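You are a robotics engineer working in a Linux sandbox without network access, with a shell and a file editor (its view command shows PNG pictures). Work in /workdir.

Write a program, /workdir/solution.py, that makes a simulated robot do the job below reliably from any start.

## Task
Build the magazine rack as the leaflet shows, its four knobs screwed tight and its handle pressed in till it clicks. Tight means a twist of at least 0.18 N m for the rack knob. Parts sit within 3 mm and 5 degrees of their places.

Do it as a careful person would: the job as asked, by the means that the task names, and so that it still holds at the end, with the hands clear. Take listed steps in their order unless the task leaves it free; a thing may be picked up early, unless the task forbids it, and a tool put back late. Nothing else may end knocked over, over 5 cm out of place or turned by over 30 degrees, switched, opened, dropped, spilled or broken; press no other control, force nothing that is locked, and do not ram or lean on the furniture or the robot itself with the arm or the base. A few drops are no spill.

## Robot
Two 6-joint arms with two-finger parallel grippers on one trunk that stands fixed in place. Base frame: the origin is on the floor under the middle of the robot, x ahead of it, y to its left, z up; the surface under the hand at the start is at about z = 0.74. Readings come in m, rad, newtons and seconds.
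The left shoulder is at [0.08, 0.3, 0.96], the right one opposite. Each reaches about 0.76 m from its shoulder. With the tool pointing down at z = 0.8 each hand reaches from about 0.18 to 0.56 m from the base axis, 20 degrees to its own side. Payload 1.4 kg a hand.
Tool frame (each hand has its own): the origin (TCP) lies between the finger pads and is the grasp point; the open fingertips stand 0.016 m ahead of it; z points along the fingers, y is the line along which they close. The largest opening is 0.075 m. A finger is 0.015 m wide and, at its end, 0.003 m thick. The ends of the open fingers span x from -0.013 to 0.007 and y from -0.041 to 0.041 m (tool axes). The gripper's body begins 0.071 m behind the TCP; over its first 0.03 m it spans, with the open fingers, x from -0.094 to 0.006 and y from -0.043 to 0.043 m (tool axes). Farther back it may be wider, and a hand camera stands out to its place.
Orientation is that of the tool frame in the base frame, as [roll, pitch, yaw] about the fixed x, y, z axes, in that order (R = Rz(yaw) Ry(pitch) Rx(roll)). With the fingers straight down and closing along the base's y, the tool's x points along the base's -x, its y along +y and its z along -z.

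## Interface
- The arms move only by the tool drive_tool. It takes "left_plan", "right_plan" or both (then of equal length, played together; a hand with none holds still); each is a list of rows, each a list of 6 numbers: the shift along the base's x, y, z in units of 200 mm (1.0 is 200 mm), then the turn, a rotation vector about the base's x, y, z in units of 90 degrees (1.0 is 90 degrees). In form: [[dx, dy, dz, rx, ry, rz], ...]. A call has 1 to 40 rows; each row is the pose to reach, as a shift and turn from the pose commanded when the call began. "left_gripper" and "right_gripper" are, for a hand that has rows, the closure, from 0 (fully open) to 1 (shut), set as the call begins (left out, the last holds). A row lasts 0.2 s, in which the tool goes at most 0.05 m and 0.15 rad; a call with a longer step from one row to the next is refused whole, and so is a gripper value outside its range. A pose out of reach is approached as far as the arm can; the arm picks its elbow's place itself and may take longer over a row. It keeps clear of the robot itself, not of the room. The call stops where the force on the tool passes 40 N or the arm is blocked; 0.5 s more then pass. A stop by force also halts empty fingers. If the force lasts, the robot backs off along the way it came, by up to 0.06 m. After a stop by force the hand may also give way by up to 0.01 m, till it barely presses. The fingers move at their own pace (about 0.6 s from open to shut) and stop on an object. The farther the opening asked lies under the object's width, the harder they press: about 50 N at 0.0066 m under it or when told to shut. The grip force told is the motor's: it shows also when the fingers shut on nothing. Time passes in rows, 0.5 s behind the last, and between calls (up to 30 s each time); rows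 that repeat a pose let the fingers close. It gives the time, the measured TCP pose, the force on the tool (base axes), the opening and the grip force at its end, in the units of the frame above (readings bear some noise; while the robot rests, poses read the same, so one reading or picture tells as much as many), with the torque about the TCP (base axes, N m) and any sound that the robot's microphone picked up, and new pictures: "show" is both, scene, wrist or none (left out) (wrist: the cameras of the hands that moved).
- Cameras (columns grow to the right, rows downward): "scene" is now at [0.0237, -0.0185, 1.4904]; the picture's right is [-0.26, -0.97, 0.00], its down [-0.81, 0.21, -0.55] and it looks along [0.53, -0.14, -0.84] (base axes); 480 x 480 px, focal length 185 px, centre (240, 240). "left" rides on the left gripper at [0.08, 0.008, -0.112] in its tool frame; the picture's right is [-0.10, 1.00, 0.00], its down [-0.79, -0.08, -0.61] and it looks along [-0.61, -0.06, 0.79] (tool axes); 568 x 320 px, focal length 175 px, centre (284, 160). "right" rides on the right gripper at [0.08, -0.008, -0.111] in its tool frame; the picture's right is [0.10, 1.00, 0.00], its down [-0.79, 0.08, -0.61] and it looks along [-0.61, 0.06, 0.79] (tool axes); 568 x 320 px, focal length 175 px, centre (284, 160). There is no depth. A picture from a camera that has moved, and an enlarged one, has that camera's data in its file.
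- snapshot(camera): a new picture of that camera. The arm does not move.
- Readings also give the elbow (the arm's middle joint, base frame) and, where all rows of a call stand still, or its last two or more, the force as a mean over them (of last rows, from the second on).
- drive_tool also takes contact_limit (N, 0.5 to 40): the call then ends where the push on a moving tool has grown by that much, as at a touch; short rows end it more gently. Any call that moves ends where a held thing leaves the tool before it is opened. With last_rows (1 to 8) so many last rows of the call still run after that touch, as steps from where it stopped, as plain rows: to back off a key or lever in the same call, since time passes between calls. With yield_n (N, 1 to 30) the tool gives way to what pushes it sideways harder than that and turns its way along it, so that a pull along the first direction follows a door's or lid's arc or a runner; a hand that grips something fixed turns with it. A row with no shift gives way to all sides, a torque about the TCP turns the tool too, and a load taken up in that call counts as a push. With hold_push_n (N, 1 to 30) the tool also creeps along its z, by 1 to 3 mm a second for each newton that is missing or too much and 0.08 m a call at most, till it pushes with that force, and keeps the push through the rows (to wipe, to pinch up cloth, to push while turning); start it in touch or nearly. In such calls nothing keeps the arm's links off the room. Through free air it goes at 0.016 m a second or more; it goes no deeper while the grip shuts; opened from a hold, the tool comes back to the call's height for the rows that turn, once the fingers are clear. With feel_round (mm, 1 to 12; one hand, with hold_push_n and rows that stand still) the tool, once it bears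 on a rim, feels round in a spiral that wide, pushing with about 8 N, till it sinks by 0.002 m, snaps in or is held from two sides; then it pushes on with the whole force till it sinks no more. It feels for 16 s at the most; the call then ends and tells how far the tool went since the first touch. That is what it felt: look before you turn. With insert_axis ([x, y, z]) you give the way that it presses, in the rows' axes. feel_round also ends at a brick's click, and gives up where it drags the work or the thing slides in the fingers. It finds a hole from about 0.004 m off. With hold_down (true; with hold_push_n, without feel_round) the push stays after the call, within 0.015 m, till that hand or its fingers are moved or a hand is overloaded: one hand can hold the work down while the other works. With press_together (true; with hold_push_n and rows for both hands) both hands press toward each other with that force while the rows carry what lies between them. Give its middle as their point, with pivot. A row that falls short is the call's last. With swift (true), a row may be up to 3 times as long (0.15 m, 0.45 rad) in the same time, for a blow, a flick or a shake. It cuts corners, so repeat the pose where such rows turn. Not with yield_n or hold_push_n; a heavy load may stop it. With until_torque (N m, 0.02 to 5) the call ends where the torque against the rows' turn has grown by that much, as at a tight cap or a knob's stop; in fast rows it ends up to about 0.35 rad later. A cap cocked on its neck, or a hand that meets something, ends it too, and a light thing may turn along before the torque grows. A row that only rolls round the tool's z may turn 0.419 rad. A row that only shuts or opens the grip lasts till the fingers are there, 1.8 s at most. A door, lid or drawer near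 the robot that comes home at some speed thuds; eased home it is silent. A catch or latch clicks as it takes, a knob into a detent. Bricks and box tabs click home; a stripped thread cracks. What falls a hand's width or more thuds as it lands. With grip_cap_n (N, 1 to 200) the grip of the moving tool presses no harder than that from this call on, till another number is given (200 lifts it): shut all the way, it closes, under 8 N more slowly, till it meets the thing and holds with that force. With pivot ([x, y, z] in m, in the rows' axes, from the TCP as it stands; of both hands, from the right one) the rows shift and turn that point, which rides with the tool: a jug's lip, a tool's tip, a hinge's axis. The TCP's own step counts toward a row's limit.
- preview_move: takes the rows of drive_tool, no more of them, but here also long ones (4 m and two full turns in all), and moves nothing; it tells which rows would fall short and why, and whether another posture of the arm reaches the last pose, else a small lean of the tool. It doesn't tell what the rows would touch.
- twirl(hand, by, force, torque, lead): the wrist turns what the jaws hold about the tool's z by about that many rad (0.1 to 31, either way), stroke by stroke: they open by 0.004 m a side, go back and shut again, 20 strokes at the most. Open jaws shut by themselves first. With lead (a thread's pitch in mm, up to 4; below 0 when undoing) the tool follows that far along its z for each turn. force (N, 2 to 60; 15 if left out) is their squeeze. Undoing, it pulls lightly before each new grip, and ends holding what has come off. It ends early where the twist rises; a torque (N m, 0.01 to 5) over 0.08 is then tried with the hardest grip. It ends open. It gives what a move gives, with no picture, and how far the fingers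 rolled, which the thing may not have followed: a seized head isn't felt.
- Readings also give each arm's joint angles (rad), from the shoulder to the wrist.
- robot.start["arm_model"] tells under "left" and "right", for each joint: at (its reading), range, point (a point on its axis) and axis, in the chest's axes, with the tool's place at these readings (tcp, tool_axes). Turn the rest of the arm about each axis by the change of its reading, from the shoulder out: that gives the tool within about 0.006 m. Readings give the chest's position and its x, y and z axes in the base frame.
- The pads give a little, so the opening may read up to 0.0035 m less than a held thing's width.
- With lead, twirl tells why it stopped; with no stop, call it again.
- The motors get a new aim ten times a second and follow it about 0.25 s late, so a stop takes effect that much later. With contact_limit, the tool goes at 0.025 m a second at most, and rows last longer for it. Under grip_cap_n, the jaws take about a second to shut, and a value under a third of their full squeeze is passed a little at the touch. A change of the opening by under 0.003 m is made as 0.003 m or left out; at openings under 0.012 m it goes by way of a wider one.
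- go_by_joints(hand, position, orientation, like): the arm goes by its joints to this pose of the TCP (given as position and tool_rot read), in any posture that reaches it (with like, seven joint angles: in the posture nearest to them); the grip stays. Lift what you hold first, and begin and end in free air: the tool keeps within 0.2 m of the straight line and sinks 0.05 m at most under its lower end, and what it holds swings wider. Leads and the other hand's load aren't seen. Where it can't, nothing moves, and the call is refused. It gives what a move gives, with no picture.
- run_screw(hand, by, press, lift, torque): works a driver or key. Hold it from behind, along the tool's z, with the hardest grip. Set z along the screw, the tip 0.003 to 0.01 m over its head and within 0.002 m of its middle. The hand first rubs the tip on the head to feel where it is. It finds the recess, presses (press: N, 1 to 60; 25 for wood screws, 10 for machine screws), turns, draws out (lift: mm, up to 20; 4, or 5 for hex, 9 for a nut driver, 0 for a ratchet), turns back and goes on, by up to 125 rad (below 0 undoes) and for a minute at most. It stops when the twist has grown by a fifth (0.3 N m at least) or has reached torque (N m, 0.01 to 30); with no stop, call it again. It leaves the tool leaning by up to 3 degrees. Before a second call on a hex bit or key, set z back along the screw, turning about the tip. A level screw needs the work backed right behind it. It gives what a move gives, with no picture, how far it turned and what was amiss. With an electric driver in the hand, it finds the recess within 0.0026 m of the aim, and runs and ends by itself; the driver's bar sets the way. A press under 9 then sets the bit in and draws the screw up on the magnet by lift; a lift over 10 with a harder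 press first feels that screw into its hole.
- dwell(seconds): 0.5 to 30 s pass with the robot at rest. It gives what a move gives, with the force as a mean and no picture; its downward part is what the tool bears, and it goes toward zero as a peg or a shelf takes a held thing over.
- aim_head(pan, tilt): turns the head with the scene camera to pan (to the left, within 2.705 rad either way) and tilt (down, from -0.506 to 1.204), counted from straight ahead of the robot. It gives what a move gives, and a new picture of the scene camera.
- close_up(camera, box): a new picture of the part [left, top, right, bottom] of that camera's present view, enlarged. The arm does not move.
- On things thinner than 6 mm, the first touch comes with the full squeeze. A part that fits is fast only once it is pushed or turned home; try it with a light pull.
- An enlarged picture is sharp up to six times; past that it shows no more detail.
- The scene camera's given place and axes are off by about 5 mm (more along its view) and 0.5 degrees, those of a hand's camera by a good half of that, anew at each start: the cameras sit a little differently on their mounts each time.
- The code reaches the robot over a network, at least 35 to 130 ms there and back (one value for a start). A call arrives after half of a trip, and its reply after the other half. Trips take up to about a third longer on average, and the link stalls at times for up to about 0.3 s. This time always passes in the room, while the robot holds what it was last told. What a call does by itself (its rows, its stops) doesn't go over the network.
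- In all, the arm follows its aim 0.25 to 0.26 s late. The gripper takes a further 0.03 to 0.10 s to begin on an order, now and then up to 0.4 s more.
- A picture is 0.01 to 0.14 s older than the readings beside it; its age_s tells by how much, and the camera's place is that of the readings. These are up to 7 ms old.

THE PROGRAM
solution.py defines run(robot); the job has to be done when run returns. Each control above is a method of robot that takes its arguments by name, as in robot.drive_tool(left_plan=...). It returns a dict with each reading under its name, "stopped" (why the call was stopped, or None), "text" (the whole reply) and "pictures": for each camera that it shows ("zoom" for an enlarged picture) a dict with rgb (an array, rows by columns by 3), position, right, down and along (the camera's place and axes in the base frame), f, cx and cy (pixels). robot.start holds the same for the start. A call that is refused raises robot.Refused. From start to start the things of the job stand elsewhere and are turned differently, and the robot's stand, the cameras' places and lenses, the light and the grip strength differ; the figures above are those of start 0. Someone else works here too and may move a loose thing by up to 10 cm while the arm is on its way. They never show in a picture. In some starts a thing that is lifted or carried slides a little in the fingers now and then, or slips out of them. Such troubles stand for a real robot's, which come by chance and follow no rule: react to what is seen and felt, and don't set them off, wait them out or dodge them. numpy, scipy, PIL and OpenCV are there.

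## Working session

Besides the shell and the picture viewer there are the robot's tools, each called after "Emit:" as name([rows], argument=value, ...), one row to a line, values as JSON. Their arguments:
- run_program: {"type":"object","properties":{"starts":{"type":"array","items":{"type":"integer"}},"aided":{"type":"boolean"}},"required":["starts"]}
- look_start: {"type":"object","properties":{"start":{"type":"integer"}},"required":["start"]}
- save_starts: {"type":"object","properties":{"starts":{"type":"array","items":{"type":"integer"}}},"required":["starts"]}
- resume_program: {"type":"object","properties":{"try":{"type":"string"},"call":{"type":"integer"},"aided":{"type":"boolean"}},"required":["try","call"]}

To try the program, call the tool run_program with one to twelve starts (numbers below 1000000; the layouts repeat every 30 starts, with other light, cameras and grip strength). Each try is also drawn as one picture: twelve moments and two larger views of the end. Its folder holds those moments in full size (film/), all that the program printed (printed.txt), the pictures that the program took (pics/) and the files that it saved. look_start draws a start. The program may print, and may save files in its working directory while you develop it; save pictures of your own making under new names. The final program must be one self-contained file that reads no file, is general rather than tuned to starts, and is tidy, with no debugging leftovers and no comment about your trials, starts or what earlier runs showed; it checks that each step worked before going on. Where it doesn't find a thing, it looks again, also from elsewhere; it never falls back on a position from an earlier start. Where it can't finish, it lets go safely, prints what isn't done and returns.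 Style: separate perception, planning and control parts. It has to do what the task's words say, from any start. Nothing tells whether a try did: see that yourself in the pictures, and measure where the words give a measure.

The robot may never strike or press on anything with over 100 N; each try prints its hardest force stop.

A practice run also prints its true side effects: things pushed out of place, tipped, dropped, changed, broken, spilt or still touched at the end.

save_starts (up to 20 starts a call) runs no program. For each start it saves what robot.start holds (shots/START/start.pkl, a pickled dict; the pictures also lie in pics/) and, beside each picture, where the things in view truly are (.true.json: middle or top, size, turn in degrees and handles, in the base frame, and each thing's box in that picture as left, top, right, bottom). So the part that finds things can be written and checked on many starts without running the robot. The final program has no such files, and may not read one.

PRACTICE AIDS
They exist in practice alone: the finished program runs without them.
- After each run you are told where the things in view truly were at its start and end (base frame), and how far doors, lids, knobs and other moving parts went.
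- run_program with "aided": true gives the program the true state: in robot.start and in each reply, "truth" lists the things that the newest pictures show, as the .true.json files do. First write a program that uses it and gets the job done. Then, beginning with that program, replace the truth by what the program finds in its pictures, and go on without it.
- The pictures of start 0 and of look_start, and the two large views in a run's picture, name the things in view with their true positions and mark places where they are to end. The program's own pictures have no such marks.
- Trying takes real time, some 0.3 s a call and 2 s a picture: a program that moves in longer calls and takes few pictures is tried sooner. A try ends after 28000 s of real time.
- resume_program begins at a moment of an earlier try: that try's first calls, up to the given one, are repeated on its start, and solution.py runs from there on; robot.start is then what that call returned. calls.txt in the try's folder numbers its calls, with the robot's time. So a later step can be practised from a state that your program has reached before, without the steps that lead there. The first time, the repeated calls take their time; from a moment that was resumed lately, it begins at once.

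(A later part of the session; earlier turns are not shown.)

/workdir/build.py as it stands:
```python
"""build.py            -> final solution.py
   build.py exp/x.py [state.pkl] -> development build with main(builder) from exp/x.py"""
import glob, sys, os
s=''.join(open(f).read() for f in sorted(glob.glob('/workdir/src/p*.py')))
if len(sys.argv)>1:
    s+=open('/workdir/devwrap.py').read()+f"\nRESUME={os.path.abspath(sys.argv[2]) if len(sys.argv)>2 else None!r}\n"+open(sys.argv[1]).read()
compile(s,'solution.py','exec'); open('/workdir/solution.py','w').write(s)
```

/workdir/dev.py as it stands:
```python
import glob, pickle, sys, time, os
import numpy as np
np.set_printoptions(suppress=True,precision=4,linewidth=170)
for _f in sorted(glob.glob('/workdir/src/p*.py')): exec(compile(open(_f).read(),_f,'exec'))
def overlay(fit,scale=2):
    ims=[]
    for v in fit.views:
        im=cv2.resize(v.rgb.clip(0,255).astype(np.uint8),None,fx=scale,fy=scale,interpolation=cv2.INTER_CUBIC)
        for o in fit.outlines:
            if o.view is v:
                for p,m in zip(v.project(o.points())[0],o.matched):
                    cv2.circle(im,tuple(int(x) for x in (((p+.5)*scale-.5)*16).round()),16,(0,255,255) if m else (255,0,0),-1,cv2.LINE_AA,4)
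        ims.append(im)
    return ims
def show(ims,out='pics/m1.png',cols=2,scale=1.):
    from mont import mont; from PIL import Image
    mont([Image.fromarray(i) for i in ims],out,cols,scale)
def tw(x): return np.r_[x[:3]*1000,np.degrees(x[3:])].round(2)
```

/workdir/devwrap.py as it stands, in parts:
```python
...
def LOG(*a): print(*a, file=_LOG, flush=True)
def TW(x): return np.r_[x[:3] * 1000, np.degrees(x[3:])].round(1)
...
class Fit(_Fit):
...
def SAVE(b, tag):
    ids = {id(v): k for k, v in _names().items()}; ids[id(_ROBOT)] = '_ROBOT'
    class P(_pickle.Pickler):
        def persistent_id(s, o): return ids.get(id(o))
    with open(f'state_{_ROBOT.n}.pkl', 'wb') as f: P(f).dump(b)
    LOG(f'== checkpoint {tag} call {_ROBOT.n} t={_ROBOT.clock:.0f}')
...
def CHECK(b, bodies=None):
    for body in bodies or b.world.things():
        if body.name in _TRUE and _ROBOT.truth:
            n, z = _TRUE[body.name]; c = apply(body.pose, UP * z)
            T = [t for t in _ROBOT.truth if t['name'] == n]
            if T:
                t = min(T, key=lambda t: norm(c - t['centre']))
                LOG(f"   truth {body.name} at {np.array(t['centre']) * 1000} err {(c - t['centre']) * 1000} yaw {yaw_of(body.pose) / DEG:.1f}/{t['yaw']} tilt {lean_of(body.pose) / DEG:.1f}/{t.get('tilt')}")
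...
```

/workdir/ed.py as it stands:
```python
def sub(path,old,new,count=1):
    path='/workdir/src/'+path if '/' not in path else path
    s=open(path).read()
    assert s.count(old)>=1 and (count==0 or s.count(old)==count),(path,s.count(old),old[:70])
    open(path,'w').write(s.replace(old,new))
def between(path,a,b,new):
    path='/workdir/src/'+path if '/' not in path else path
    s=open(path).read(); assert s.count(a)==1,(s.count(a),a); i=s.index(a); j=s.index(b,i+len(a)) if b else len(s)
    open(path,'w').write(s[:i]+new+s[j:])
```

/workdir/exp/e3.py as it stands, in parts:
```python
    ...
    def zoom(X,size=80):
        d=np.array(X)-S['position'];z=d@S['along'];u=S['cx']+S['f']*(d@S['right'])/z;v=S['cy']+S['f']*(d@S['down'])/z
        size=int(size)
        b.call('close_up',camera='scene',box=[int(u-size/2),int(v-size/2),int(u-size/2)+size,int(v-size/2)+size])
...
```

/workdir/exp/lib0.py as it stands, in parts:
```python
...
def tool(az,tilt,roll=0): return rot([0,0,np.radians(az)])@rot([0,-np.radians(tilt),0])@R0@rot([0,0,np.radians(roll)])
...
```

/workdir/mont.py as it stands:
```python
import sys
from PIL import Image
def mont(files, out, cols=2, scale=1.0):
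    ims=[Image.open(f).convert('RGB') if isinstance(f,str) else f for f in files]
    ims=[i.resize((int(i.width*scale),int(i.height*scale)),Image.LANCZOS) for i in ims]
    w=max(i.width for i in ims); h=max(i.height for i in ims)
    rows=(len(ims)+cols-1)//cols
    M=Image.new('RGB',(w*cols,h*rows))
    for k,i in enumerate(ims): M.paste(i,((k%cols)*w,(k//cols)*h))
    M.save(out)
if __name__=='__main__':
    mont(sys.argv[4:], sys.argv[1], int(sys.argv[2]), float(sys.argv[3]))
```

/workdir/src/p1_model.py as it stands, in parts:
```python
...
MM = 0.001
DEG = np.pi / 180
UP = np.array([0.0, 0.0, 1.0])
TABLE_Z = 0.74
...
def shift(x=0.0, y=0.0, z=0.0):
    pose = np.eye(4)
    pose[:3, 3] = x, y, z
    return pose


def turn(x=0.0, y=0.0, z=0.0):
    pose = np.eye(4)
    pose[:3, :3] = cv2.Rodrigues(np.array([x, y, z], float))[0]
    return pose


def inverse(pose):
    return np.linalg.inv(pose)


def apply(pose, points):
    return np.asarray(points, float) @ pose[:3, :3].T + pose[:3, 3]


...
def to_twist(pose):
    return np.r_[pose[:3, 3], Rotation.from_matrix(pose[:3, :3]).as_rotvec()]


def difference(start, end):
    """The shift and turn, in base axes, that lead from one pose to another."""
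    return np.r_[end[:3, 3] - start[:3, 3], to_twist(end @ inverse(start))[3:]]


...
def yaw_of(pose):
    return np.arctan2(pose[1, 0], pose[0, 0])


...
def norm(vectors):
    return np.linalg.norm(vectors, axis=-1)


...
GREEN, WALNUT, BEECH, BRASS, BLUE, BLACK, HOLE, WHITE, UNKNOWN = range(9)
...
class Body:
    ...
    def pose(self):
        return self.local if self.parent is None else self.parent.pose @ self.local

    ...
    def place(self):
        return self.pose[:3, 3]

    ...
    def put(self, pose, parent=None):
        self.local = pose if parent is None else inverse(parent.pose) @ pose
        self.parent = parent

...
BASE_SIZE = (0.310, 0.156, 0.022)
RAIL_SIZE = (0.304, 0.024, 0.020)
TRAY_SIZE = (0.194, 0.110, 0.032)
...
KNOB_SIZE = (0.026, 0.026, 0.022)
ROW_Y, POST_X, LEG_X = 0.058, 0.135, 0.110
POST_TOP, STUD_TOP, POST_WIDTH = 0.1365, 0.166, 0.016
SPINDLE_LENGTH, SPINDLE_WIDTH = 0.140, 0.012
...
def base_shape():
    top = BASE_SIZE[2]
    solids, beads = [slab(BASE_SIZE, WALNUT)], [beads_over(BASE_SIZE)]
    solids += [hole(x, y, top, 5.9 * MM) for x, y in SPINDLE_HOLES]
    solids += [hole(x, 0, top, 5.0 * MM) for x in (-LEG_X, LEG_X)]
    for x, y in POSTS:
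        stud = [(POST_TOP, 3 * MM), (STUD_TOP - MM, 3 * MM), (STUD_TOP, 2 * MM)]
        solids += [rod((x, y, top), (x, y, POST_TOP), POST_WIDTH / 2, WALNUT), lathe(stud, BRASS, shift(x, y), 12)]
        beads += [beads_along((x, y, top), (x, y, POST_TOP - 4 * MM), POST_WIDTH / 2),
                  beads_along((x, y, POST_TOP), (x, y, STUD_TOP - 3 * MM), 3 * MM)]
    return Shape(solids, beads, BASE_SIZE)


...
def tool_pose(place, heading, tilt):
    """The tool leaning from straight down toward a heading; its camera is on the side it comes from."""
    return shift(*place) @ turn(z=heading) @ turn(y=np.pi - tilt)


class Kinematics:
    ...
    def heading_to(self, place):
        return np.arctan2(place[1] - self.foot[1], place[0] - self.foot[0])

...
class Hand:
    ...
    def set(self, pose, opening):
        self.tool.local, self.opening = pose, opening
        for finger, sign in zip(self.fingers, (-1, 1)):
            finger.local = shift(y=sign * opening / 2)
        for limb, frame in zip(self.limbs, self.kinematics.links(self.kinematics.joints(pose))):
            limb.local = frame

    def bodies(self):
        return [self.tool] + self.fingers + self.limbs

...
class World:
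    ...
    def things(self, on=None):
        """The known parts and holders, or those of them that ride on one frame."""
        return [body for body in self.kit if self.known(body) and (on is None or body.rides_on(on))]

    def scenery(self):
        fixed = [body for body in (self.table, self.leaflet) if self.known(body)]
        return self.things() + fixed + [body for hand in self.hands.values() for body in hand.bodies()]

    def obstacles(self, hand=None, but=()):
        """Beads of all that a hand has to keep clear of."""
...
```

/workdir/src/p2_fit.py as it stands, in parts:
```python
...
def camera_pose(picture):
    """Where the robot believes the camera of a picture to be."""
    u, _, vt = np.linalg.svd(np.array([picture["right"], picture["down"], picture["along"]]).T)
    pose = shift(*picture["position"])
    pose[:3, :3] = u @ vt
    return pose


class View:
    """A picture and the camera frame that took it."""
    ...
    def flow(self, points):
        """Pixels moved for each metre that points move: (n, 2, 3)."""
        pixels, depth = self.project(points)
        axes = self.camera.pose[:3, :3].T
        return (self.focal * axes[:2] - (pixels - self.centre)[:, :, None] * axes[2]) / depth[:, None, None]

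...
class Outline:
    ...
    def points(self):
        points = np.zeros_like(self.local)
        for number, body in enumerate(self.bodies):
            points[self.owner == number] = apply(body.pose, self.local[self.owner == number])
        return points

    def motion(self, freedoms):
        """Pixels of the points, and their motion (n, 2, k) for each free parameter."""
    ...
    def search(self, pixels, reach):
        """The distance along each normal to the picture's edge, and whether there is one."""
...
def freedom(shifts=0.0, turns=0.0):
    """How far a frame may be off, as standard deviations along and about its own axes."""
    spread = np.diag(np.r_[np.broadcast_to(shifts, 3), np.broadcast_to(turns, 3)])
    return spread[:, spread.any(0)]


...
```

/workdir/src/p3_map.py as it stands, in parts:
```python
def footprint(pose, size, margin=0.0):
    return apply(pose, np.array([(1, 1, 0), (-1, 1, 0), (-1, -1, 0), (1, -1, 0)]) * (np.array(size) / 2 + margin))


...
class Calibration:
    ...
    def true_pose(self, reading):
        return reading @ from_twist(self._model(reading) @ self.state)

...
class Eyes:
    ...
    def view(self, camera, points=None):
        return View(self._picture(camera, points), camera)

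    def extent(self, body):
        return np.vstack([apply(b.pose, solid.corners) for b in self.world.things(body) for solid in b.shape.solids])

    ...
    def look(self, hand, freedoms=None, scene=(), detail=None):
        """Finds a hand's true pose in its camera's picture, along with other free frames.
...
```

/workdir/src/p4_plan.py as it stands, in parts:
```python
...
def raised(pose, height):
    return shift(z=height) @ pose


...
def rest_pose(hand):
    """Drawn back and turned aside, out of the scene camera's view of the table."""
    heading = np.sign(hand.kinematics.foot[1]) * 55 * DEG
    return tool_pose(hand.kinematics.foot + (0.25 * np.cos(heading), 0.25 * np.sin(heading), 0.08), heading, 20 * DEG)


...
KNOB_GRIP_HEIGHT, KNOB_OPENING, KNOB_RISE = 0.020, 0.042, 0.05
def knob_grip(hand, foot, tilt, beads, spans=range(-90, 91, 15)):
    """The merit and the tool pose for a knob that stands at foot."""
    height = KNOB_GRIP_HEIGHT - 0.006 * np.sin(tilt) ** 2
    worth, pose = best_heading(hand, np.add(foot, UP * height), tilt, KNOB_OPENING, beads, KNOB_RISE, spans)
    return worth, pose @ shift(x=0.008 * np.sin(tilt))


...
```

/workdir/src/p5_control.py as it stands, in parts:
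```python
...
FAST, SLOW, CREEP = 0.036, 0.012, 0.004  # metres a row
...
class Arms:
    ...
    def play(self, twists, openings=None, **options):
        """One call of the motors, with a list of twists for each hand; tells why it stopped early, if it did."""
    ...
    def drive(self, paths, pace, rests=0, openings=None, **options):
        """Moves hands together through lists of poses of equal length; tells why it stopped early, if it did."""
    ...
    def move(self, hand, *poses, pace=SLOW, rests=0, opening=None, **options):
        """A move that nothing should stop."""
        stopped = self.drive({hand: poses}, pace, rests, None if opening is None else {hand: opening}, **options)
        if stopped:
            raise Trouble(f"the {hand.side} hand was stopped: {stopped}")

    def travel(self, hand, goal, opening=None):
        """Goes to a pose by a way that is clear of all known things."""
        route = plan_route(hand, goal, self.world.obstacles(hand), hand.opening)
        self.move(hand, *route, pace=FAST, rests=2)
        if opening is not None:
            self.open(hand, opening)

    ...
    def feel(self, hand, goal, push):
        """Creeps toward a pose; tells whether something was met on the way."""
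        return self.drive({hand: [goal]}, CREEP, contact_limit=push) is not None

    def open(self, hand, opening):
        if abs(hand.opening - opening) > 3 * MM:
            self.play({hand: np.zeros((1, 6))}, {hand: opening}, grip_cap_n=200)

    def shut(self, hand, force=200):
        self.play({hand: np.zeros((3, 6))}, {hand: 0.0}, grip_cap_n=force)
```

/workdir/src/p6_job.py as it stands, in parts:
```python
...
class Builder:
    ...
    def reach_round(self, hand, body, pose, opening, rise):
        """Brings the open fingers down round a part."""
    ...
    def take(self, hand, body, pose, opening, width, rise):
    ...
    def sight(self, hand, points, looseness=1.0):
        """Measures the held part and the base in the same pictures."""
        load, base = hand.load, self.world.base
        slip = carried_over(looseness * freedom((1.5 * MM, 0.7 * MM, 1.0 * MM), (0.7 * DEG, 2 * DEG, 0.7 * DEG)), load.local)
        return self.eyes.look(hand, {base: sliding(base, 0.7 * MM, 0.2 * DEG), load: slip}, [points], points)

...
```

Emit:
resume_program(try="009_start17", call=430, aided=true)

```text
start 17: the program ran to its end; ended at 527 s after 28 calls; force stops 0; side effects: none; picture: runs/010_start17/film.png
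truly, at the start (base frame, m): magazine rack base middle [0.535, -0.026, 0.823], turned -85.0 degrees; spindle middle [0.491, 0.424, 0.817], turned -113.0 degrees; spindle middle [0.472, 0.38, 0.817], turned -113.0 degrees; spindle middle [0.454, 0.336, 0.817], turned -113.0 degrees; spindle middle [0.435, 0.291, 0.817], turned -113.0 degrees; spindle middle [0.546, 0.4, 0.817], turned -113.0 degrees; spindle middle [0.528, 0.356, 0.817], turned -113.0 degrees; spindle middle [0.509, 0.312, 0.817], turned -113.0 degrees; spindle middle [0.49, 0.268, 0.817], turned -113.0 degrees; rack rail middle [0.504, -0.231, 0.75], turned 3.0 degrees; rack rail middle [0.495, -0.277, 0.75], turned 0.0 degrees; rack knob middle [0.539, 0.204, 0.751], turned 171.0 degrees; rack knob middle [0.343, 0.107, 0.751], turned -15.0 degrees; rack knob middle [0.413, 0.184, 0.751], turned 21.0 degrees; rack knob middle [0.38, -0.099, 0.751], turned -46.0 degrees; rack handle middle [0.443, -0.381, 0.861], turned -8.0 degrees
truly, at the end (base frame, m): magazine rack base middle [0.374, 0.007, 0.823], turned -89.0 degrees; spindle middle [0.315, 0.032, 0.818], turned -114.0 degrees; spindle middle [0.316, -0.021, 0.818], turned -99.0 degrees; spindle middle [0.43, 0.088, 0.818], turned -177.0 degrees; spindle middle [0.432, -0.019, 0.818], turned -167.0 degrees; spindle middle [0.314, 0.087, 0.818], turned 166.0 degrees; spindle middle [0.317, -0.075, 0.818], turned 171.0 degrees; spindle middle [0.431, 0.034, 0.818], turned -105.0 degrees; spindle middle [0.433, -0.073, 0.818], turned -167.0 degrees; rack rail middle [0.432, 0.007, 0.887], turned 91.0 degrees; rack rail middle [0.315, 0.005, 0.887], turned 91.0 degrees; rack knob middle [0.539, 0.204, 0.751], turned 171.0 degrees;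 rack knob middle [0.357, -0.535, 0.751], turned 161.0 degrees; rack knob middle [0.351, 0.216, 0.751], turned 7.0 degrees; rack handle middle [0.443, -0.381, 0.861], turned -8.0 degrees; handle holder middle [0.443, -0.381, 0.763], turned -8.0 degrees
```

```bash
cd /workdir; tail -n +8 runs/010_start17/log.txt | cut -c1-520
```

```text
#440 492s   R 5r [ 0.2  0.8 49.8 -0.1  0.   0.1] p[ 357.  -457.2  806. ] F[-0.4  0.4 -3.1] T[-0.01, -0.05, -0.02] w25.5 g51  
#441 497s   R 20r [-37.5 322.6 131.6   0.    0.   61.5] p[ 318.9 -135.4  939.5] F[-0.7 -0.3  1. ] T[0.02, 0.03, -0.03] w25.5 g50  
   fits/444 0.5s [(128, 153), (165, 181), (172, 187)] right hand[-0.8 -1.2  2.   0.4 -0.1 -0. ](24, 34) base[-0.1 -0.   0.   0.   0.   0. ](391, 434) knob[ 1.3  0.1 -0.6 -0.3 -0.7 -0. ](24, 34)
[ 2.6 -0.8 21.  -0.2 -1.6 -0. ] [ -1.6  -0.8  21.   45.5 173.3  -0. ]
   truth knob at [ 319. -131.  933.] err [ 5.8 -5.8 -4.5] yaw 61.4/-42.0 tilt 1.6/1
   truth base at [374.   7. 823.] err [ 5.  -7.4  0. ] yaw 90.6/-89.0 tilt 0.0/0
#445 499s   R 2r [-2.   0.4 -6.2  0.3  1.3 -0.1] p[ 317.  -135.4  933. ] F[1.6 0.6 0.4] T[-0.02, -0.01, -0.02] w25.5 g51  
   fits/448 0.6s [(123, 140), (182, 192), (182, 190)] right hand[ 0.  -0.7  0.2  0.1 -0.1  0. ](33, 44) base[ 0. -0.  0.  0.  0.  0.](385, 405) knob[ 0.4  0.3 -0.2  0.  -0.   0. ](33, 44)
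[ 0.1 -0.8 13.9 -0.4 -0.4 -0. ] [ -1.8  -0.3  21.2  45.6 173.3  -0. ]
   truth knob at [ 317. -131.  925.] err [ 5.6 -5.8 -3.6] yaw 61.4/-42.0 tilt 0.5/1
#449 501s  {'contact_limit': 8} R 5r [  0.1   0.2 -17.8   0.1   0.1  -0. ] p[ 316.7 -135.8  924.5] F[-3.5 -2.6 -0.3] T[-0.01, 0.03, -0.03] w25.5 g51 STOP row 5 (righ 
   fits/452 0.4s [(118, 136), (174, 181), (180, 191)] right hand[-0.4 -0.   0.3  0.1 -0.1 -0.1](28, 42) base[0. 0. 0. 0. 0. 0.](382, 401) knob[-0.3  0.2  0.1  0.3  0.7 -0. ](28, 42)
[-0.4 -1.1  6.  -0.7  0.  -0.1]
   truth knob at [ 317. -131.  918.] err [ 5.2 -6.  -4.5] yaw 61.4/-42.0 tilt 0.7/1
== checkpoint on stud call 452 t=501
#453 522s twirl {'hand': 'right', 'by': 3, 'force': 20, 'torque': 0.3, 'lead': 1.0} p[ 320.3 -138.4  922.4] F[2.5 1.6 1.1] T[0.03, 0.01, -0.03] w0.0 g25 STOP ut on nothing heard: thud|fingers rolled: 1.745|strokes: 2|stopped: the grip shut on nothing
[0.426, 0.278, 0.0, 1.745, 1.169, 1.557, 1.019]
   truth knob at [ 371. -130.  775.] err [-44.  -11.1 135.5] yaw -4.5/-138.0 tilt 0.6/180
   truth base at [374.   7. 823.] err [ 5.  -7.4  0. ] yaw 90.7/-89.0 tilt 0.0/0
[  4.8  -3.4   3.   -0.6  -0.3 -66. ]
[]
#455 525s twirl {'hand': 'right', 'by': 6, 'force': 20, 'torque': 0.3, 'lead': 1.0} p[ 320.2 -138.5  922.3] F[ 2.  -0.1 -0.1] T[0.02, 0.03, 0.0] w0.0 g25 STOP e shut, and hold nothing fingers rolled: 0.0|strokes: 0|stopped: the jaws are shut, and hold nothing
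[0.426, 0.278, 0.0, 1.745, 1.169, 1.557, 1.019]
   truth knob at [ 371. -130.  775.] err [-44.1 -11.2 135.4] yaw -4.5/-138.0 tilt 0.6/180
   truth base at [374.   7. 823.] err [ 5.  -7.4  0. ] yaw 90.7/-89.0 tilt 0.0/0
[  4.7  -3.5   2.9  -0.6  -0.3 -66. ]
[]
#457 527s twirl {'hand': 'right', 'by': 31, 'force': 20, 'torque': 0.3, 'lead': 1.0} p[ 320.2 -138.5  922.3] F[ 1.5  0.8 -0.1] T[0.03, -0.01, 0.0] w0.0 g25 STOP e shut, and hold nothing fingers rolled: 0.0|strokes: 0|stopped: the jaws are shut, and hold nothing
[0.426, 0.278, 0.0, 1.745, 1.169, 1.557, 1.019]
   truth knob at [ 371. -130.  775.] err [-44.1 -11.2 135.4] yaw -4.5/-138.0 tilt 0.6/180
   truth base at [374.   7. 823.] err [ 5.  -7.4  0. ] yaw 90.7/-89.0 tilt 0.0/0
[  4.7  -3.5   2.9  -0.6  -0.3 -66. ]
[]
== checkpoint twirled call 458 t=527
real time {'drive_tool': (9, 36), 'close_upscene': (8, 9), 'snapshotright': (5, 5), 'close_upright': (3, 3), 'twirl': (3, 38)} cpu 8 sim 526.7
```

```bash
cd /workdir && ls runs/010_start17/pics | grep png | tr '\n' ' '; ./py - <<'EOF'
from PIL import Image
from mont import mont
import glob
f=sorted(glob.glob('runs/010_start17/pics/*zoom.png'))
a=Image.open('runs/010_start17/fits/452.jpg')
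print(a.size)
mont([a.crop((160,160,560,560)),a.crop((946,40,1346,440)),Image.open(f[-1]).crop((40,0,440,400))],'pics/m1.png',3)
EOF
```

```text
476_right.png 479_zoom.png 480_right.png 483_zoom.png 484_right.png 489_zoom.png 490_zoom.png 491_right.png 493_zoom.png 494_zoom.png 495_right.png 497_zoom.png 498_zoom.png 499_right.png 502_zoom.png 504_zoom.png 506_zoom.png (2424, 720)
```

View /workdir/pics/m1.png

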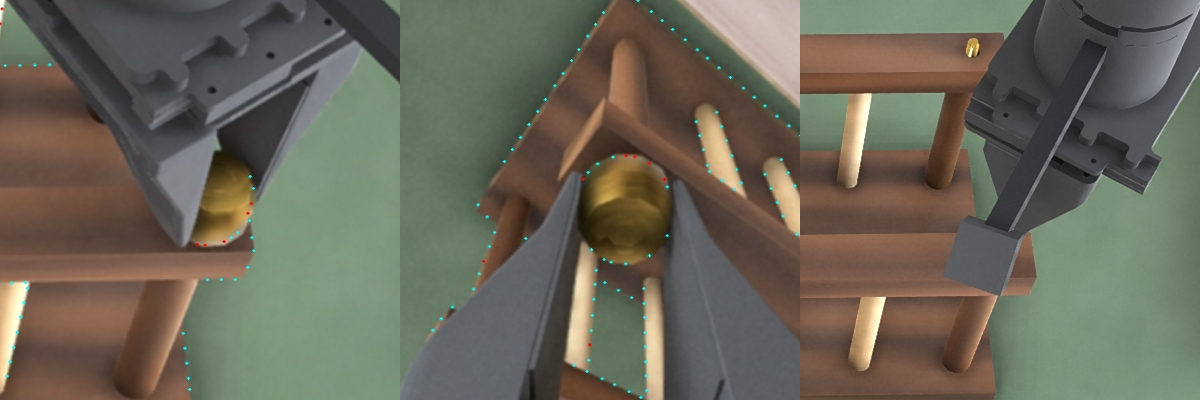

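```bash
cd /workdir && cat > exp/m6.py <<'EOF'
def main(b):
    W,arms,h,L=b.world,b.arms,b.right,b.left; base=W.base
    knob=min(W.knobs,key=lambda k:abs(k.place[1]+.46))
    b.reach_round(h,knob,knob_grip(h,knob.place,0,W.obstacles(h,[knob]))[1],KNOB_OPENING,.05)
    b.eyes.look(h,{knob:freedom(2*MM)},[],b.eyes.extent(knob)); CHECK(b,[knob]); LOG(TW(to_twist(inverse(h.tool.pose)@knob.pose)))
    arms.shut(h); b.eyes.look(h,{knob:freedom(2*MM)},[],b.eyes.extent(knob)); CHECK(b,[knob]); LOG(TW(to_twist(inverse(h.tool.pose)@knob.pose)))
    knob.put(knob.pose,h.tool); h.load=knob; arms.move(h,raised(h.tool.pose,.05))
    b.eyes.look(h,{knob:freedom(2*MM)},[],b.eyes.extent(knob)); CHECK(b,[knob]); LOG(TW(to_twist(inverse(h.tool.pose)@knob.pose)))
    arms.travel(h,tool_pose((.42,-.05,1.08),70*DEG,90*DEG)); arms.open(L,.075)
    arms.travel(L,tool_pose((.42,.05,1.06),-80*DEG,60*DEG))
    for tilt in (90,0):
        arms.travel(h,tool_pose((.42,-.05,1.08) if tilt else (.36,-.1,1.01),70*DEG if tilt else 10*DEG,(tilt or 15)*DEG))
        v=b.eyes.view(L.camera,footprint(shift(*knob.place),(.03,.03,0))); cv2.imwrite(f'k{tilt}.png',v.rgb[...,::-1])
EOF
./py build.py exp/m6.py runs/009_start17/state_430.pkl
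```

```text
(no output)
```

Emit:
resume_program(try="009_start17", call=430, aided=true)

```text
start 17: the program ran to its end; ended at 511 s after 24 calls; force stops 0; side effects: rack knob is still touched; picture: runs/011_start17/film.png
truly, at the start (base frame, m): magazine rack base middle [0.535, -0.026, 0.823], turned -85.0 degrees; spindle middle [0.491, 0.424, 0.817], turned -113.0 degrees; spindle middle [0.472, 0.38, 0.817], turned -113.0 degrees; spindle middle [0.454, 0.336, 0.817], turned -113.0 degrees; spindle middle [0.435, 0.291, 0.817], turned -113.0 degrees; spindle middle [0.546, 0.4, 0.817], turned -113.0 degrees; spindle middle [0.528, 0.356, 0.817], turned -113.0 degrees; spindle middle [0.509, 0.312, 0.817], turned -113.0 degrees; spindle middle [0.49, 0.268, 0.817], turned -113.0 degrees; rack rail middle [0.504, -0.231, 0.75], turned 3.0 degrees; rack rail middle [0.495, -0.277, 0.75], turned 0.0 degrees; rack knob middle [0.539, 0.204, 0.751], turned 171.0 degrees; rack knob middle [0.343, 0.107, 0.751], turned -15.0 degrees; rack knob middle [0.413, 0.184, 0.751], turned 21.0 degrees; rack knob middle [0.38, -0.099, 0.751], turned -46.0 degrees; rack handle middle [0.443, -0.381, 0.861], turned -8.0 degrees
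truly, at the end (base frame, m): magazine rack base middle [0.374, 0.007, 0.823], turned -89.0 degrees; spindle middle [0.315, 0.032, 0.818], turned -114.0 degrees; spindle middle [0.316, -0.021, 0.818], turned -99.0 degrees; spindle middle [0.43, 0.088, 0.818], turned -177.0 degrees; spindle middle [0.432, -0.019, 0.818], turned -167.0 degrees; spindle middle [0.314, 0.087, 0.818], turned 166.0 degrees; spindle middle [0.317, -0.075, 0.818], turned 171.0 degrees; spindle middle [0.431, 0.034, 0.818], turned -105.0 degrees; spindle middle [0.433, -0.073, 0.818], turned -167.0 degrees; rack rail middle [0.432, 0.007, 0.887], turned 91.0 degrees; rack rail middle [0.316, 0.005, 0.887], turned 91.0 degrees; rack knob middle [0.539, 0.204, 0.751], turned 171.0 degrees; rack knob middle [0.357, -0.535, 0.751], turned 161.0 degrees; rack knob middle [0.351, 0.216, 0.751], turned 7.0 degrees; rack knob middle [0.358, -0.1, 1.001], turned -66.0 degrees; rack handle middle [0.443, -0.381, 0.861], turned -8.0 degrees
[ WARN:0@51.660] global loadsave.cpp:1063 imwrite_ Unsupported depth image for selected encoder is fallbacked to CV_8U.
```

```bash
cd /workdir; grep -v "^#" runs/011_start17/log.txt | cut -c1-220; cd runs/011_start17; ls fits; ../../py - <<'EOF'
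from PIL import Image
from mont import mont
import glob
f=sorted(glob.glob('fits/*.jpg'))
mont(['k90.png','k0.png']+[Image.open(x).crop((0,0,852,480)).resize((568,320)) for x in (f[-3],f[-1])],'/workdir/pics/m1.png',2)
EOF
```

```text
   fits/433 0.2s [(188, 211), (128, 137)] right hand[-0.6  1.5 -2.3 -0.8 -0.   0.1](0, 0) knob[-0.1  0.4  0.   0.   0.   0. ](39, 47)
   fits/437 0.2s [(175, 208), (120, 122)] right hand[-0.3  0.  -0.9 -0.4 -0.  -0. ](0, 0) knob[-0.3 -0.6  0.   0.   0.   0. ](36, 44)
   fits/441 0.2s [(34, 65), (110, 118)] right hand[-0.3  0.7 -0.4 -0.2  0.  -0. ](0, 0) knob[-0.9  0.   0.9  0.   0.   0. ](53, 88)
   truth knob at [ 355. -463.  751.] err [ 0.8 -5.8  0.9] yaw 0.0/-105.0 tilt 0.0/0
[   0.9   -2.6   19.6  -45.9 -174.    -0.1]
   fits/444 0.3s [(21, 47), (118, 122)] right hand[-0.1  0.4 -0.4 -0.1  0.  -0.1](0, 0) knob[ 1.6  2.1 -0.5  0.   0.   0. ](40, 66)
   truth knob at [ 356. -460.  751.] err [ 1.4 -6.7  0.4] yaw 0.0/-105.0 tilt 0.0/0
[ -0.1   0.1  20.   45.8 174.    0. ]
   fits/447 0.2s [(33, 56), (125, 137)] right hand[-0.4  1.2 -0.1 -0.3 -0.1 -0.1](50, 68) knob[-0.1  0.1  0.1  0.   0.   0. ](50, 68)
   truth knob at [ 355. -460.  799.] err [ 2.  -6.2  0.3] yaw -0.0/-105.0 tilt 0.1/0
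[  0.    0.1  19.9  45.8 174.    0. ]
real time {'drive_tool': (12, 40), 'close_upscene': (2, 2), 'snapshotright': (5, 4), 'close_upright': (3, 3), 'close_upleft': (2, 2)} cpu 6 sim 510.8
433.jpg
437.jpg
441.jpg
444.jpg
447.jpg
```

View /workdir/pics/m1.png

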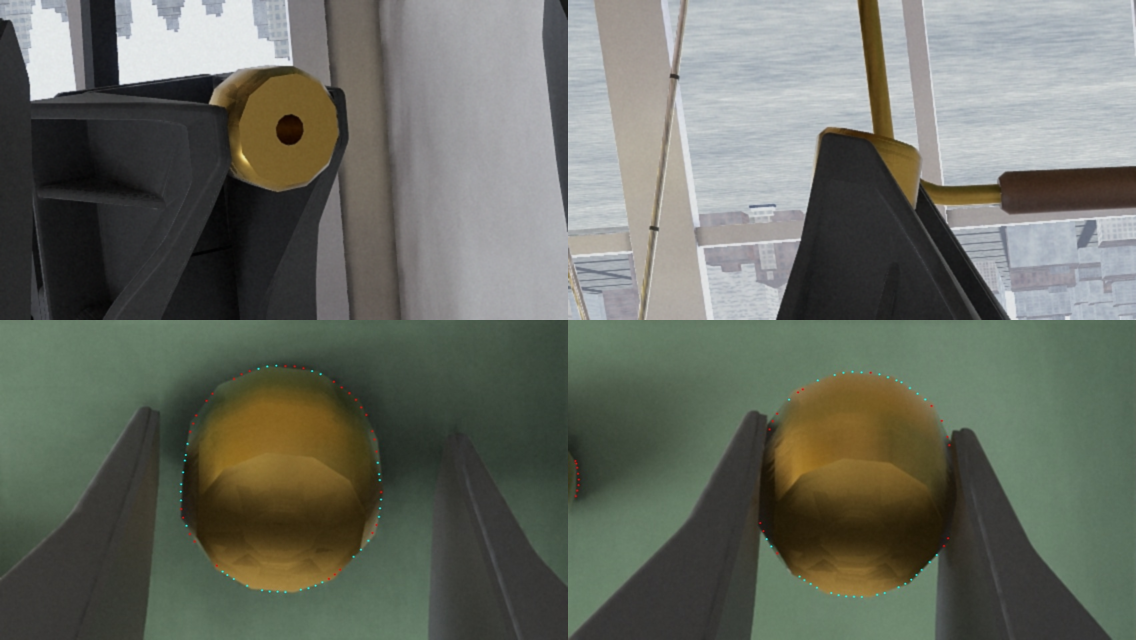

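```bash
cd /workdir && cat >> dev.py <<'EOF'
import json
_ROBOT=None
def LOAD(path):
    class U(pickle.Unpickler):
        def persistent_load(s,k): return globals()[k]
    return U(open(path,'rb')).load()
def PIC(f):
    j=json.load(open(f[:-4]+'.json')); j['rgb']=cv2.imread(f)[...,::-1]; return j
EOF
cat runs/010_start17/pics/499_right.json; echo; cat runs/010_start17/pics/498_zoom.json; ls runs/009_start17/pics | grep png | tr '\n' ' '
```

```text
{"position": [0.2584, -0.1836, 1.0405], "right": [-0.6076, 0.7939, 0.0187], "down": [0.655, 0.4878, 0.577], "along": [0.449, 0.3629, -0.8165], "f": 174.7, "cx": 284.0, "cy": 160.0, "age_s": 0.103}
{"position": [0.2584, -0.1836, 1.0405], "right": [-0.6076, 0.7939, 0.0187], "down": [0.655, 0.4878, 0.577], "along": [0.449, 0.3629, -0.8165], "f": 336.4, "cx": 302.3, "cy": 194.7, "age_s": 0.12}269_left.png 271_zoom.png 272_left.png 276_zoom.png 277_left.png 283_zoom.png 284_zoom.png 285_left.png 287_zoom.png 288_zoom.png 289_left.png 293_zoom.png 294_left.png 296_zoom.png 297_left.png 300_zoom.png 301_left.png 308_zoom.png 309_zoom.png 310_left.png 312_zoom.png 313_zoom.png 314_left.png 319_zoom.png 320_left.png 322_zoom.png 323_left.png 326_zoom.png 327_left.png 333_zoom.png 334_zoom.png 335_left.png 337_zoom.png 338_zoom.png 339_left.png 343_zoom.png 344_left.png 346_zoom.png 347_left.png 350_zoom.png 351_left.png 358_zoom.png 359_zoom.png 360_left.png 362_zoom.png 363_zoom.png 364_left.png 366_zoom.png 367_zoom.png 368_left.png 370_zoom.png 371_zoom.png 372_left.png 376_zoom.png 377_left.png 380_zoom.png 381_left.png 384_zoom.png 385_left.png 390_zoom.png 391_zoom.png 392_left.png 394_zoom.png 395_zoom.png 396_left.png 398_zoom.png 399_zoom.png 400_left.png 402_zoom.png 403_zoom.png 404_left.png 409_zoom.png 410_left.png 413_zoom.png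 414_right.png 416_zoom.png 417_right.png 423_zoom.png 424_zoom.png 425_right.png 427_zoom.png 428_zoom.png 429_right.png 431_zoom.png 432_zoom.png 433_right.png 435_zoom.png 436_zoom.png 437_right.png 441_zoom.png 442_right.png 444_zoom.png 445_right.png 448_zoom.png 449_right.png 455_zoom.png 456_zoom.png 457_right.png 459_zoom.png 460_zoom.png 461_right.png 463_zoom.png 464_zoom.png 465_right.png 467_zoom.png 468_zoom.png 469_right.png 473_zoom.png 474_right.png 
```

```bash
cd /workdir && cat > exp/a9.py <<'EOF'
from dev import *
D='runs/009_start17/'
sets=[(D+'state_258.pkl',D,[(284,285),(288,289),(None,294),(309,310),(313,314)]),(D+'state_305.pkl',D,[(334,335),(338,339),(None,344),(359,360),(367,368)]),(D+'state_368.pkl',D,[(391,392),(399,400),(None,410),(424,425),(428,429)]),(D+'state_399.pkl',D,[(None,442),(456,457),(464,465)]),(D+'state_430.pkl',D,[(None,474)]),('runs/010_start17/state_452.pkl','runs/010_start17/',[(490,491),(494,495),(498,499)])]
rows=[];names=None;g=0;G=[]
for st,d,pics in sets:
    b=LOAD(st);W=b.world
    for z,n in pics:
        f=glob.glob(f'{d}pics/{n}_*.png')[0];side=f.split('_')[-1][:-4];h=W.hands[side];p=PIC(f);cal=b.eyes.calibrations[side]
        for o in b.hands: o.set(rest_pose(o),.03)
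        h.set(cal.true_pose(camera_pose(p)@inverse(b.eyes.mounts[side])),.026)
        views=[View(p,h.camera)]+([View(PIC(f'{d}pics/{z}_zoom.png'),h.camera)] if z else [])
        fit=Fit(views,W.things(W.base),W.scenery(),{h.tool:freedom(2*MM,.7*DEG)})
        for o in fit.outlines:
            px,mo=o.motion({h.tool:freedom(MM,DEG)});off,found=o.search(px,2.5);P=o.points();L=apply(inverse(W.base.pose),P)*1000
            fl=np.einsum('nc,nck->nk',o.normal,o.view.flow(P)@W.base.pose[:3,:3])*MM
            nm=np.array([o.bodies[k].name for k in o.owner]);slab=(nm=='base')&(o.inner==WALNUT)&(L[:,2]<22.01);post=(nm=='base')&(o.inner==WALNUT)&~slab;stud=o.inner==BRASS;rail=nm=='rail';sp=nm=='spindle';ho=o.inner==HOLE
            u=px-o.view.centre;rad=(u*o.normal).sum(1);r2=(u**2).sum(1)/o.view.focal**2;sx,sy=np.sign(L[:,0]),np.sign(L[:,1])
            C={'fL%':rad*.01*(side=='left'),'fR%':rad*.01*(side=='right'),'kL%':rad*r2*.01*(side=='left'),'kR%':rad*r2*.01*(side=='right'),
             'halfL':slab*(abs(L[:,0])>154.9)*sx*fl[:,0],'halfW':slab*(abs(L[:,1])>77.9)*sy*fl[:,1],'bottom':slab*(L[:,2]<.01)*fl[:,2],
             'postX':(post|stud)*sx*fl[:,0],'postY':(post|stud)*sy*fl[:,1],'postTop':post*(L[:,2]>136)*fl[:,2],'studTop':stud*(L[:,2]>164.9)*fl[:,2],
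             'railZ':rail*fl[:,2],'railHW':rail*(abs(abs(L[:,1])-58)>11.5)*np.sign(L[:,1]-58*sy)*fl[:,1],'railHL':rail*(abs(L[:,0])>151)*sx*fl[:,0],
             'postR':post*norm(fl),'studR':stud*norm(fl),'spR':sp*norm(fl),'holeR':ho*norm(fl),'pxWG':(o.inner==WALNUT)*(o.outer==GREEN)*1.,'pxHole':ho*1.,'pxSp':sp*1.}
            names=list(C);rows.append((g,np.einsum('nc,nck->nk',o.normal,mo)[found],np.array(list(C.values())).T[found],off[found]))
        g+=1;G.append(n)
A=np.vstack([np.c_[np.zeros((len(o),6*k)),m,np.zeros((len(o),6*(g-k-1))),c] for k,m,c,o in rows]);y=np.concatenate([r[3] for r in rows]);x=np.zeros(A.shape[1])
for _ in range(8):
    w=1/(1+((y-A@x)/.5)**2);cov=np.linalg.inv((A.T*w)@A+.01*np.eye(len(x)));x=cov@(A.T*w)@y
print(len(y),np.median(abs(y)),np.median(abs(y-A@x)))
print(' '.join(f'{n}={v:.2f}({s*.4:.2f})' for n,v,s in zip(names,x[6*g:],np.sqrt(np.diag(cov))[6*g:])))
print({n:r[:3].round(1).tolist() for n,r in zip(G,x[:6*g].reshape(-1,6))})
EOF
./py exp/a9.py
```

```text
7213 0.25766266882419586 0.18077040263204686
fL%=0.11(0.04) fR%=-0.00(0.12) kL%=0.16(0.03) kR%=0.05(0.08) halfL=0.21(0.04) halfW=0.08(0.03) bottom=-0.17(0.10) postX=0.04(0.02) postY=-0.09(0.02) postTop=-0.85(0.08) studTop=-1.63(0.06) railZ=-0.39(0.14) railHW=0.03(0.03) railHL=0.73(0.13) postR=-0.08(0.02) studR=-0.03(0.01) spR=0.06(0.01) holeR=0.42(0.02) pxWG=-0.10(0.02) pxHole=-0.39(0.03) pxSp=0.02(0.02)
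{285: [0.4, -0.1, 0.3], 289: [0.4, -0.1, 0.4], 294: [0.4, 0.0, 0.4], 310: [0.3, -0.3, -0.1], 314: [0.2, -0.2, -0.2], 335: [0.3, 0.2, -0.3], 339: [0.3, 0.1, -0.3], 344: [0.3, -0.1, 0.4], 360: [0.2, 0.1, -0.3], 368: [0.1, 0.0, -0.5], 392: [0.5, 0.0, 0.2], 400: [0.8, -0.1, 0.2], 410: [0.5, 0.1, 0.7], 425: [0.0, -0.1, -0.1], 429: [-0.0, -0.1, -0.1], 442: [0.1, -0.1, 0.1], 457: [0.0, -0.0, 0.6], 465: [0.1, -0.1, 0.7], 474: [-0.1, 0.1, 0.5], 491: [0.4, -0.2, 0.3], 495: [0.4, -0.2, 0.4], 499: [0.3, -0.2, 0.4]}
```

```bash
cd /workdir && ./py - <<'EOF'
from ed import *
sub('p1_model.py','= 0.1365,','= 0.136,')
sub('p1_model.py','RAIL_SIZE = (0.304,','RAIL_SIZE = (0.306,')
sub('p1_model.py','top, 5.9 * MM','top, 6.0 * MM')
sub('p1_model.py','(STUD_TOP - MM, 3 * MM), (STUD_TOP, 2 * MM)','(STUD_TOP - 3 * MM, 3 * MM), (STUD_TOP, 1.5 * MM)')
EOF
cat > exp/m5.py <<'EOF'
def main(b):
    W,arms,h=b.world,b.arms,b.right; base=W.base
    knob=min(W.knobs,key=lambda k:abs(k.place[1]+.46))
    b.take(h,knob,knob_grip(h,knob.place,0,W.obstacles(h,[knob]))[1],KNOB_OPENING,KNOB_SIZE[0],.05)
    seat=shift(-POST_X,ROW_Y,POST_TOP+.02); place=apply(base.pose@seat,UP*.02)
    leave=tool_pose(place,h.kinematics.heading_to(place)+40*DEG,0)
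    seat=seat@turn(z=yaw_of(inverse(base.pose)@leave@knob.local))
    points=np.vstack([footprint(base.pose@seat,(.04,.04,0))+UP*z for z in (-.0,.05)])
    load=knob
    holding=lambda z: raised(base.pose@seat,z)@inverse(load.local)
    off=lambda: TW(difference(base.pose@seat,load.pose))
    arms.travel(h,holding(.04)); b.sight(h,points); LOG(off(),TW(to_twist(knob.local))); CHECK(b,[knob,base])
    v=b.eyes.view(h.camera,apply(base.pose@seat,[(0,0,.005)])); cv2.imwrite('stud.png',v.rgb[...,::-1].astype(np.uint8))
    for k in range(4):
        arms.move(h,holding(.014),rests=1)
        arms.feel(h,holding(-.004),7); b.eyes.look(h); LOG('touch',off())
        if k==0: knob.put(raised(knob.pose,TABLE_Z+STUD_TOP-knob.place[2]),h.tool)
        b.eyes.look(h,{knob:freedom((2*MM,MM,0))},[points],points); LOG(off(),TW(to_twist(knob.local))); CHECK(b,[knob])
        if norm(off()[:2])<.8: break
    SAVE(b,'on stud')
    arms.play({h:np.zeros((3,6))},hold_push_n=8,feel_round=3); b.eyes.look(h); LOG('felt',off()); CHECK(b,[knob])
    arms.drive({h:[h.tool.pose@turn(z=a) for a in np.linspace(0,1.5,16)[1:]]},FAST,hold_push_n=5); b.eyes.look(h); LOG('turned',off()); CHECK(b,[knob,base])
    arms.feel(h,raised(h.tool.pose,.008),6); b.eyes.look(h); LOG('pulled',off()); CHECK(b,[knob,base])
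EOF
./py build.py exp/m5.py runs/009_start17/state_430.pkl
```

```text
(no output)
```

Emit:
resume_program(try="009_start17", call=430, aided=true)

```text
start 17: the program ran to its end; ended at 528 s after 39 calls; force stops 0; side effects: rack knob is still touched; picture: runs/012_start17/film.png
truly, at the start (base frame, m): magazine rack base middle [0.535, -0.026, 0.823], turned -85.0 degrees; spindle middle [0.491, 0.424, 0.817], turned -113.0 degrees; spindle middle [0.472, 0.38, 0.817], turned -113.0 degrees; spindle middle [0.454, 0.336, 0.817], turned -113.0 degrees; spindle middle [0.435, 0.291, 0.817], turned -113.0 degrees; spindle middle [0.546, 0.4, 0.817], turned -113.0 degrees; spindle middle [0.528, 0.356, 0.817], turned -113.0 degrees; spindle middle [0.509, 0.312, 0.817], turned -113.0 degrees; spindle middle [0.49, 0.268, 0.817], turned -113.0 degrees; rack rail middle [0.504, -0.231, 0.75], turned 3.0 degrees; rack rail middle [0.495, -0.277, 0.75], turned 0.0 degrees; rack knob middle [0.539, 0.204, 0.751], turned 171.0 degrees; rack knob middle [0.343, 0.107, 0.751], turned -15.0 degrees; rack knob middle [0.413, 0.184, 0.751], turned 21.0 degrees; rack knob middle [0.38, -0.099, 0.751], turned -46.0 degrees; rack handle middle [0.443, -0.381, 0.861], turned -8.0 degrees
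truly, at the end (base frame, m): magazine rack base middle [0.373, 0.006, 0.823], turned -89.0 degrees; spindle middle [0.315, 0.032, 0.818], turned -114.0 degrees; spindle middle [0.316, -0.021, 0.818], turned -99.0 degrees; spindle middle [0.43, 0.088, 0.818], turned -177.0 degrees; spindle middle [0.432, -0.02, 0.818], turned -167.0 degrees; spindle middle [0.314, 0.087, 0.818], turned 166.0 degrees; spindle middle [0.317, -0.075, 0.818], turned 171.0 degrees; spindle middle [0.431, 0.034, 0.818], turned -105.0 degrees; spindle middle [0.432, -0.074, 0.818], turned -168.0 degrees; rack rail middle [0.431, 0.007, 0.887], turned 91.0 degrees; rack rail middle [0.315, 0.005, 0.887], turned 91.0 degrees; rack knob middle [0.539, 0.204, 0.751], turned 171.0 degrees; rack knob middle [0.357, -0.535, 0.751], turned 161.0 degrees; rack knob middle [0.351, 0.216, 0.751], turned 7.0 degrees; rack knob middle [0.317, -0.124, 0.921], turned -89.0 degrees; rack handle middle [0.443, -0.381, 0.861], turned -8.0 degrees
```

```bash
cd /workdir; tail -n +9 runs/012_start17/log.txt | cut -c1-420; ./py mont.py pics/m1.png 1 0.8 runs/012_start17/stud.png
```

```text
#441 496s   R 25r [-37.3 323.  145.6   1.6  -0.4 101.5] p[ 317.9 -136.1  954.5] F[1.6 1.3 0.2] T[-0.01, 0.03, 0.0] w25.5 g51  
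   fits/444 0.5s [(89, 111), (142, 166), (115, 125)] right hand[-1.  -0.4  2.2  0.2 -0.1  0.1](38, 57) base[-0.1 -0.1  0.   0.   0.  -0. ](305, 339) knob[-0.   1.4  0.9  0.3  0.4 -0. ](38, 57)
[-0.9 -1.4 39.2 -0.7 -0.4 -0.4] [   0.3    0.1   19.1  -45.7 -173.6    0.7]
   truth knob at [ 317. -131.  949.] err [ 4.4 -6.3 -2.8] yaw 101.1/-3.0 tilt 0.9/1
   truth base at [374.   7. 823.] err [ 5.1 -7.4  0. ] yaw 90.6/-89.0 tilt 0.0/0
#446 498s   R 3r [  0.2   0.2 -23.4   0.9   0.3   0.1] p[ 319.3 -134.6  932. ] F[-0.1  0.6  1.1] T[-0.02, -0.01, 0.0] w25.5 g51  
#447 500s  {'contact_limit': 7} R 5r [  0.1  -0.1 -18.7   0.1   0.   -0. ] p[ 318.5 -135.1  920.3] F[-3.4  0.  -1. ] T[-0.11, 0.09, -0.05] w25.5 g51 STOP row 5 (righ 
   fits/448 0.1s [(117, 126)] right hand[-0.8 -0.4  0.2  0.1 -0.1 -0.2](18, 20)
touch [-0.4  0.2  4.9  0.3 -0.2  0.2]
   fits/451 0.4s [(83, 89), (141, 166), (114, 127)] right hand[-0.5 -0.4  0.7  0.  -0.  -0. ](19, 55) knob[-1.4  0.2  0.   0.   0.   0. ](19, 55)
[ 0.2 -1.   9.5  0.3 -0.2  0.2] [   1.5   -0.5   14.   -45.7 -173.6    0.7]
   truth knob at [ 317. -129.  914.] err [ 5.6 -8.1  2.5] yaw 101.6/-3.0 tilt 0.4/0
#452 502s   R 2r [-0.2  0.9  4.5 -0.3  0.2 -0.2] p[ 318.  -133.9  921.7] F[-2.2 -2.5 -3.2] T[0.06, 0.01, 0.01] w25.5 g51  
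#453 503s  {'contact_limit': 7} R 5r [  0.2  -0.  -17.1  -0.   -0.   -0.1] p[ 318.2 -133.8  920.3] F[-0.9  0.   0.8] T[0.02, 0.04, -0.01] w25.5 g51 STOP row 3 (righ 
   fits/454 0.1s [(111, 124)] right hand[ 0.4 -0.7  0.2  0.1  0.   0.2](13, 21)
touch [-0.  -0.6  9.8  0.1 -0.1  0.1]
   fits/457 0.3s [(80, 90), (146, 169), (112, 123)] right hand[-0.1 -0.6  0.8  0.  -0.1  0. ](25, 59) knob[-2.5  1.4  0.   0.   0.   0. ](25, 59)
[-0.5 -3.5  9.2  0.2 -0.1  0.1] [   4.4   -0.5   13.9  -45.7 -173.6    0.7]
   truth knob at [ 318. -129.  914.] err [  3.9 -10.6   2.2] yaw 101.6/-3.0 tilt 0.2/0
#458 504s   R 2r [ 0.4  3.1  5.  -0.1  0.1 -0.2] p[ 318.7 -130.8  924.5] F[-2.8 -3.5 -2.3] T[0.02, 0.0, 0.05] w25.5 g51  
#459 506s  {'contact_limit': 7} R 5r [  0.1   0.1 -17.8   0.    0.1   0.1] p[ 319.  -130.6  923.2] F[-3.  -2.1 -1. ] T[-0.01, -0.02, -0.01] w25.5 g51 STOP row 3 (righ 
   fits/460 0.1s [(110, 125)] right hand[ 0.  -0.3  0.   0.  -0.   0.1](14, 21)
touch [ 0.3 -0.5 12.6 -0.  -0.2 -0.3]
   fits/463 0.4s [(79, 92), (150, 171), (111, 128)] right hand[-0.2 -0.5  0.6  0.1 -0.1 -0. ](28, 61) knob[0.  0.1 0.  0.  0.  0. ](28, 61)
[ 0.3 -0.5 12.2 -0.  -0.2 -0.2] [   4.5   -0.3   13.9  -45.7 -173.6    0.7]
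   truth knob at [ 318. -126.  917.] err [  4.7 -10.5   2.2] yaw 101.2/-3.0 tilt 0.2/0
== checkpoint on stud call 463 t=506
#464 523s  {'hold_push_n': 8, 'feel_round': 3} R 3r [0. 0. 0. 0. 0. 0.] p[ 318.1 -129.8  922.4] F[-1.6 -3.1  7.3] T[0.03, -0.01, 0.04] w25.5 g51  the right tool went since the first touch: [-0.0003, 0.0, -0.0001]
   fits/465 0.1s [(111, 122)] right hand[ 0.4 -1.3 -0.2  0.3  0.1 -0. ](17, 23)
felt [ 0.  -0.8 12.3 -1.7 -0.9 -0.6]
   truth knob at [ 318. -126.  917.] err [  4.3 -10.5   2.3] yaw 100.9/-3.0 tilt 1.9/2
#466 526s  {'hold_push_n': 5} R 12r [ -0.8  -1.    1.7  -2.1  -1.9 -85.9] p[ 316.3 -128.2  923.2] F[4.1 0.8 7.4] T[-0.01, -0.03, 0.05] w25.5 g50  
   fits/467 0.2s [(491, 547)] right hand[-1.4 -3.2  0.1  0.6 -0.4  0.2](14, 23)
turned [ -5.4   4.4  13.    0.9  -2.9 -85.7]
   truth knob at [ 317. -126.  917.] err [-0.4 -5.4  3. ] yaw 15.7/-89.0 tilt 2.7/2
   truth base at [373.   6. 823.] err [ 6.1 -6.4  0. ] yaw 90.6/-89.0 tilt 0.0/0
#468 528s  {'contact_limit': 6} R 3r [ 0.1  0.1  8.1  0.  -0.1 -0.1] p[ 316.4 -126.5  927.3] F[-1.7 -1.8 -2.7] T[-0.02, -0.08, 0.05] w25.5 g51  
   fits/469 0.1s [(496, 554)] right hand[-0.6 -0.7  0.5  0.1 -0.1  0.1](14, 22)
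pulled [ -5.2   6.3  16.6   1.   -2.8 -86.2]
   truth knob at [ 317. -124.  921.] err [-0.2 -5.5  2.6] yaw 15.3/-89.0 tilt 2.7/2
   truth base at [373.   6. 823.] err [ 6.1 -6.4  0. ] yaw 90.6/-89.0 tilt 0.0/0
real time {'drive_tool': (16, 59), 'close_upscene': (6, 5), 'snapshotright': (12, 10), 'close_upright': (5, 4)} cpu 7 sim 527.8
```

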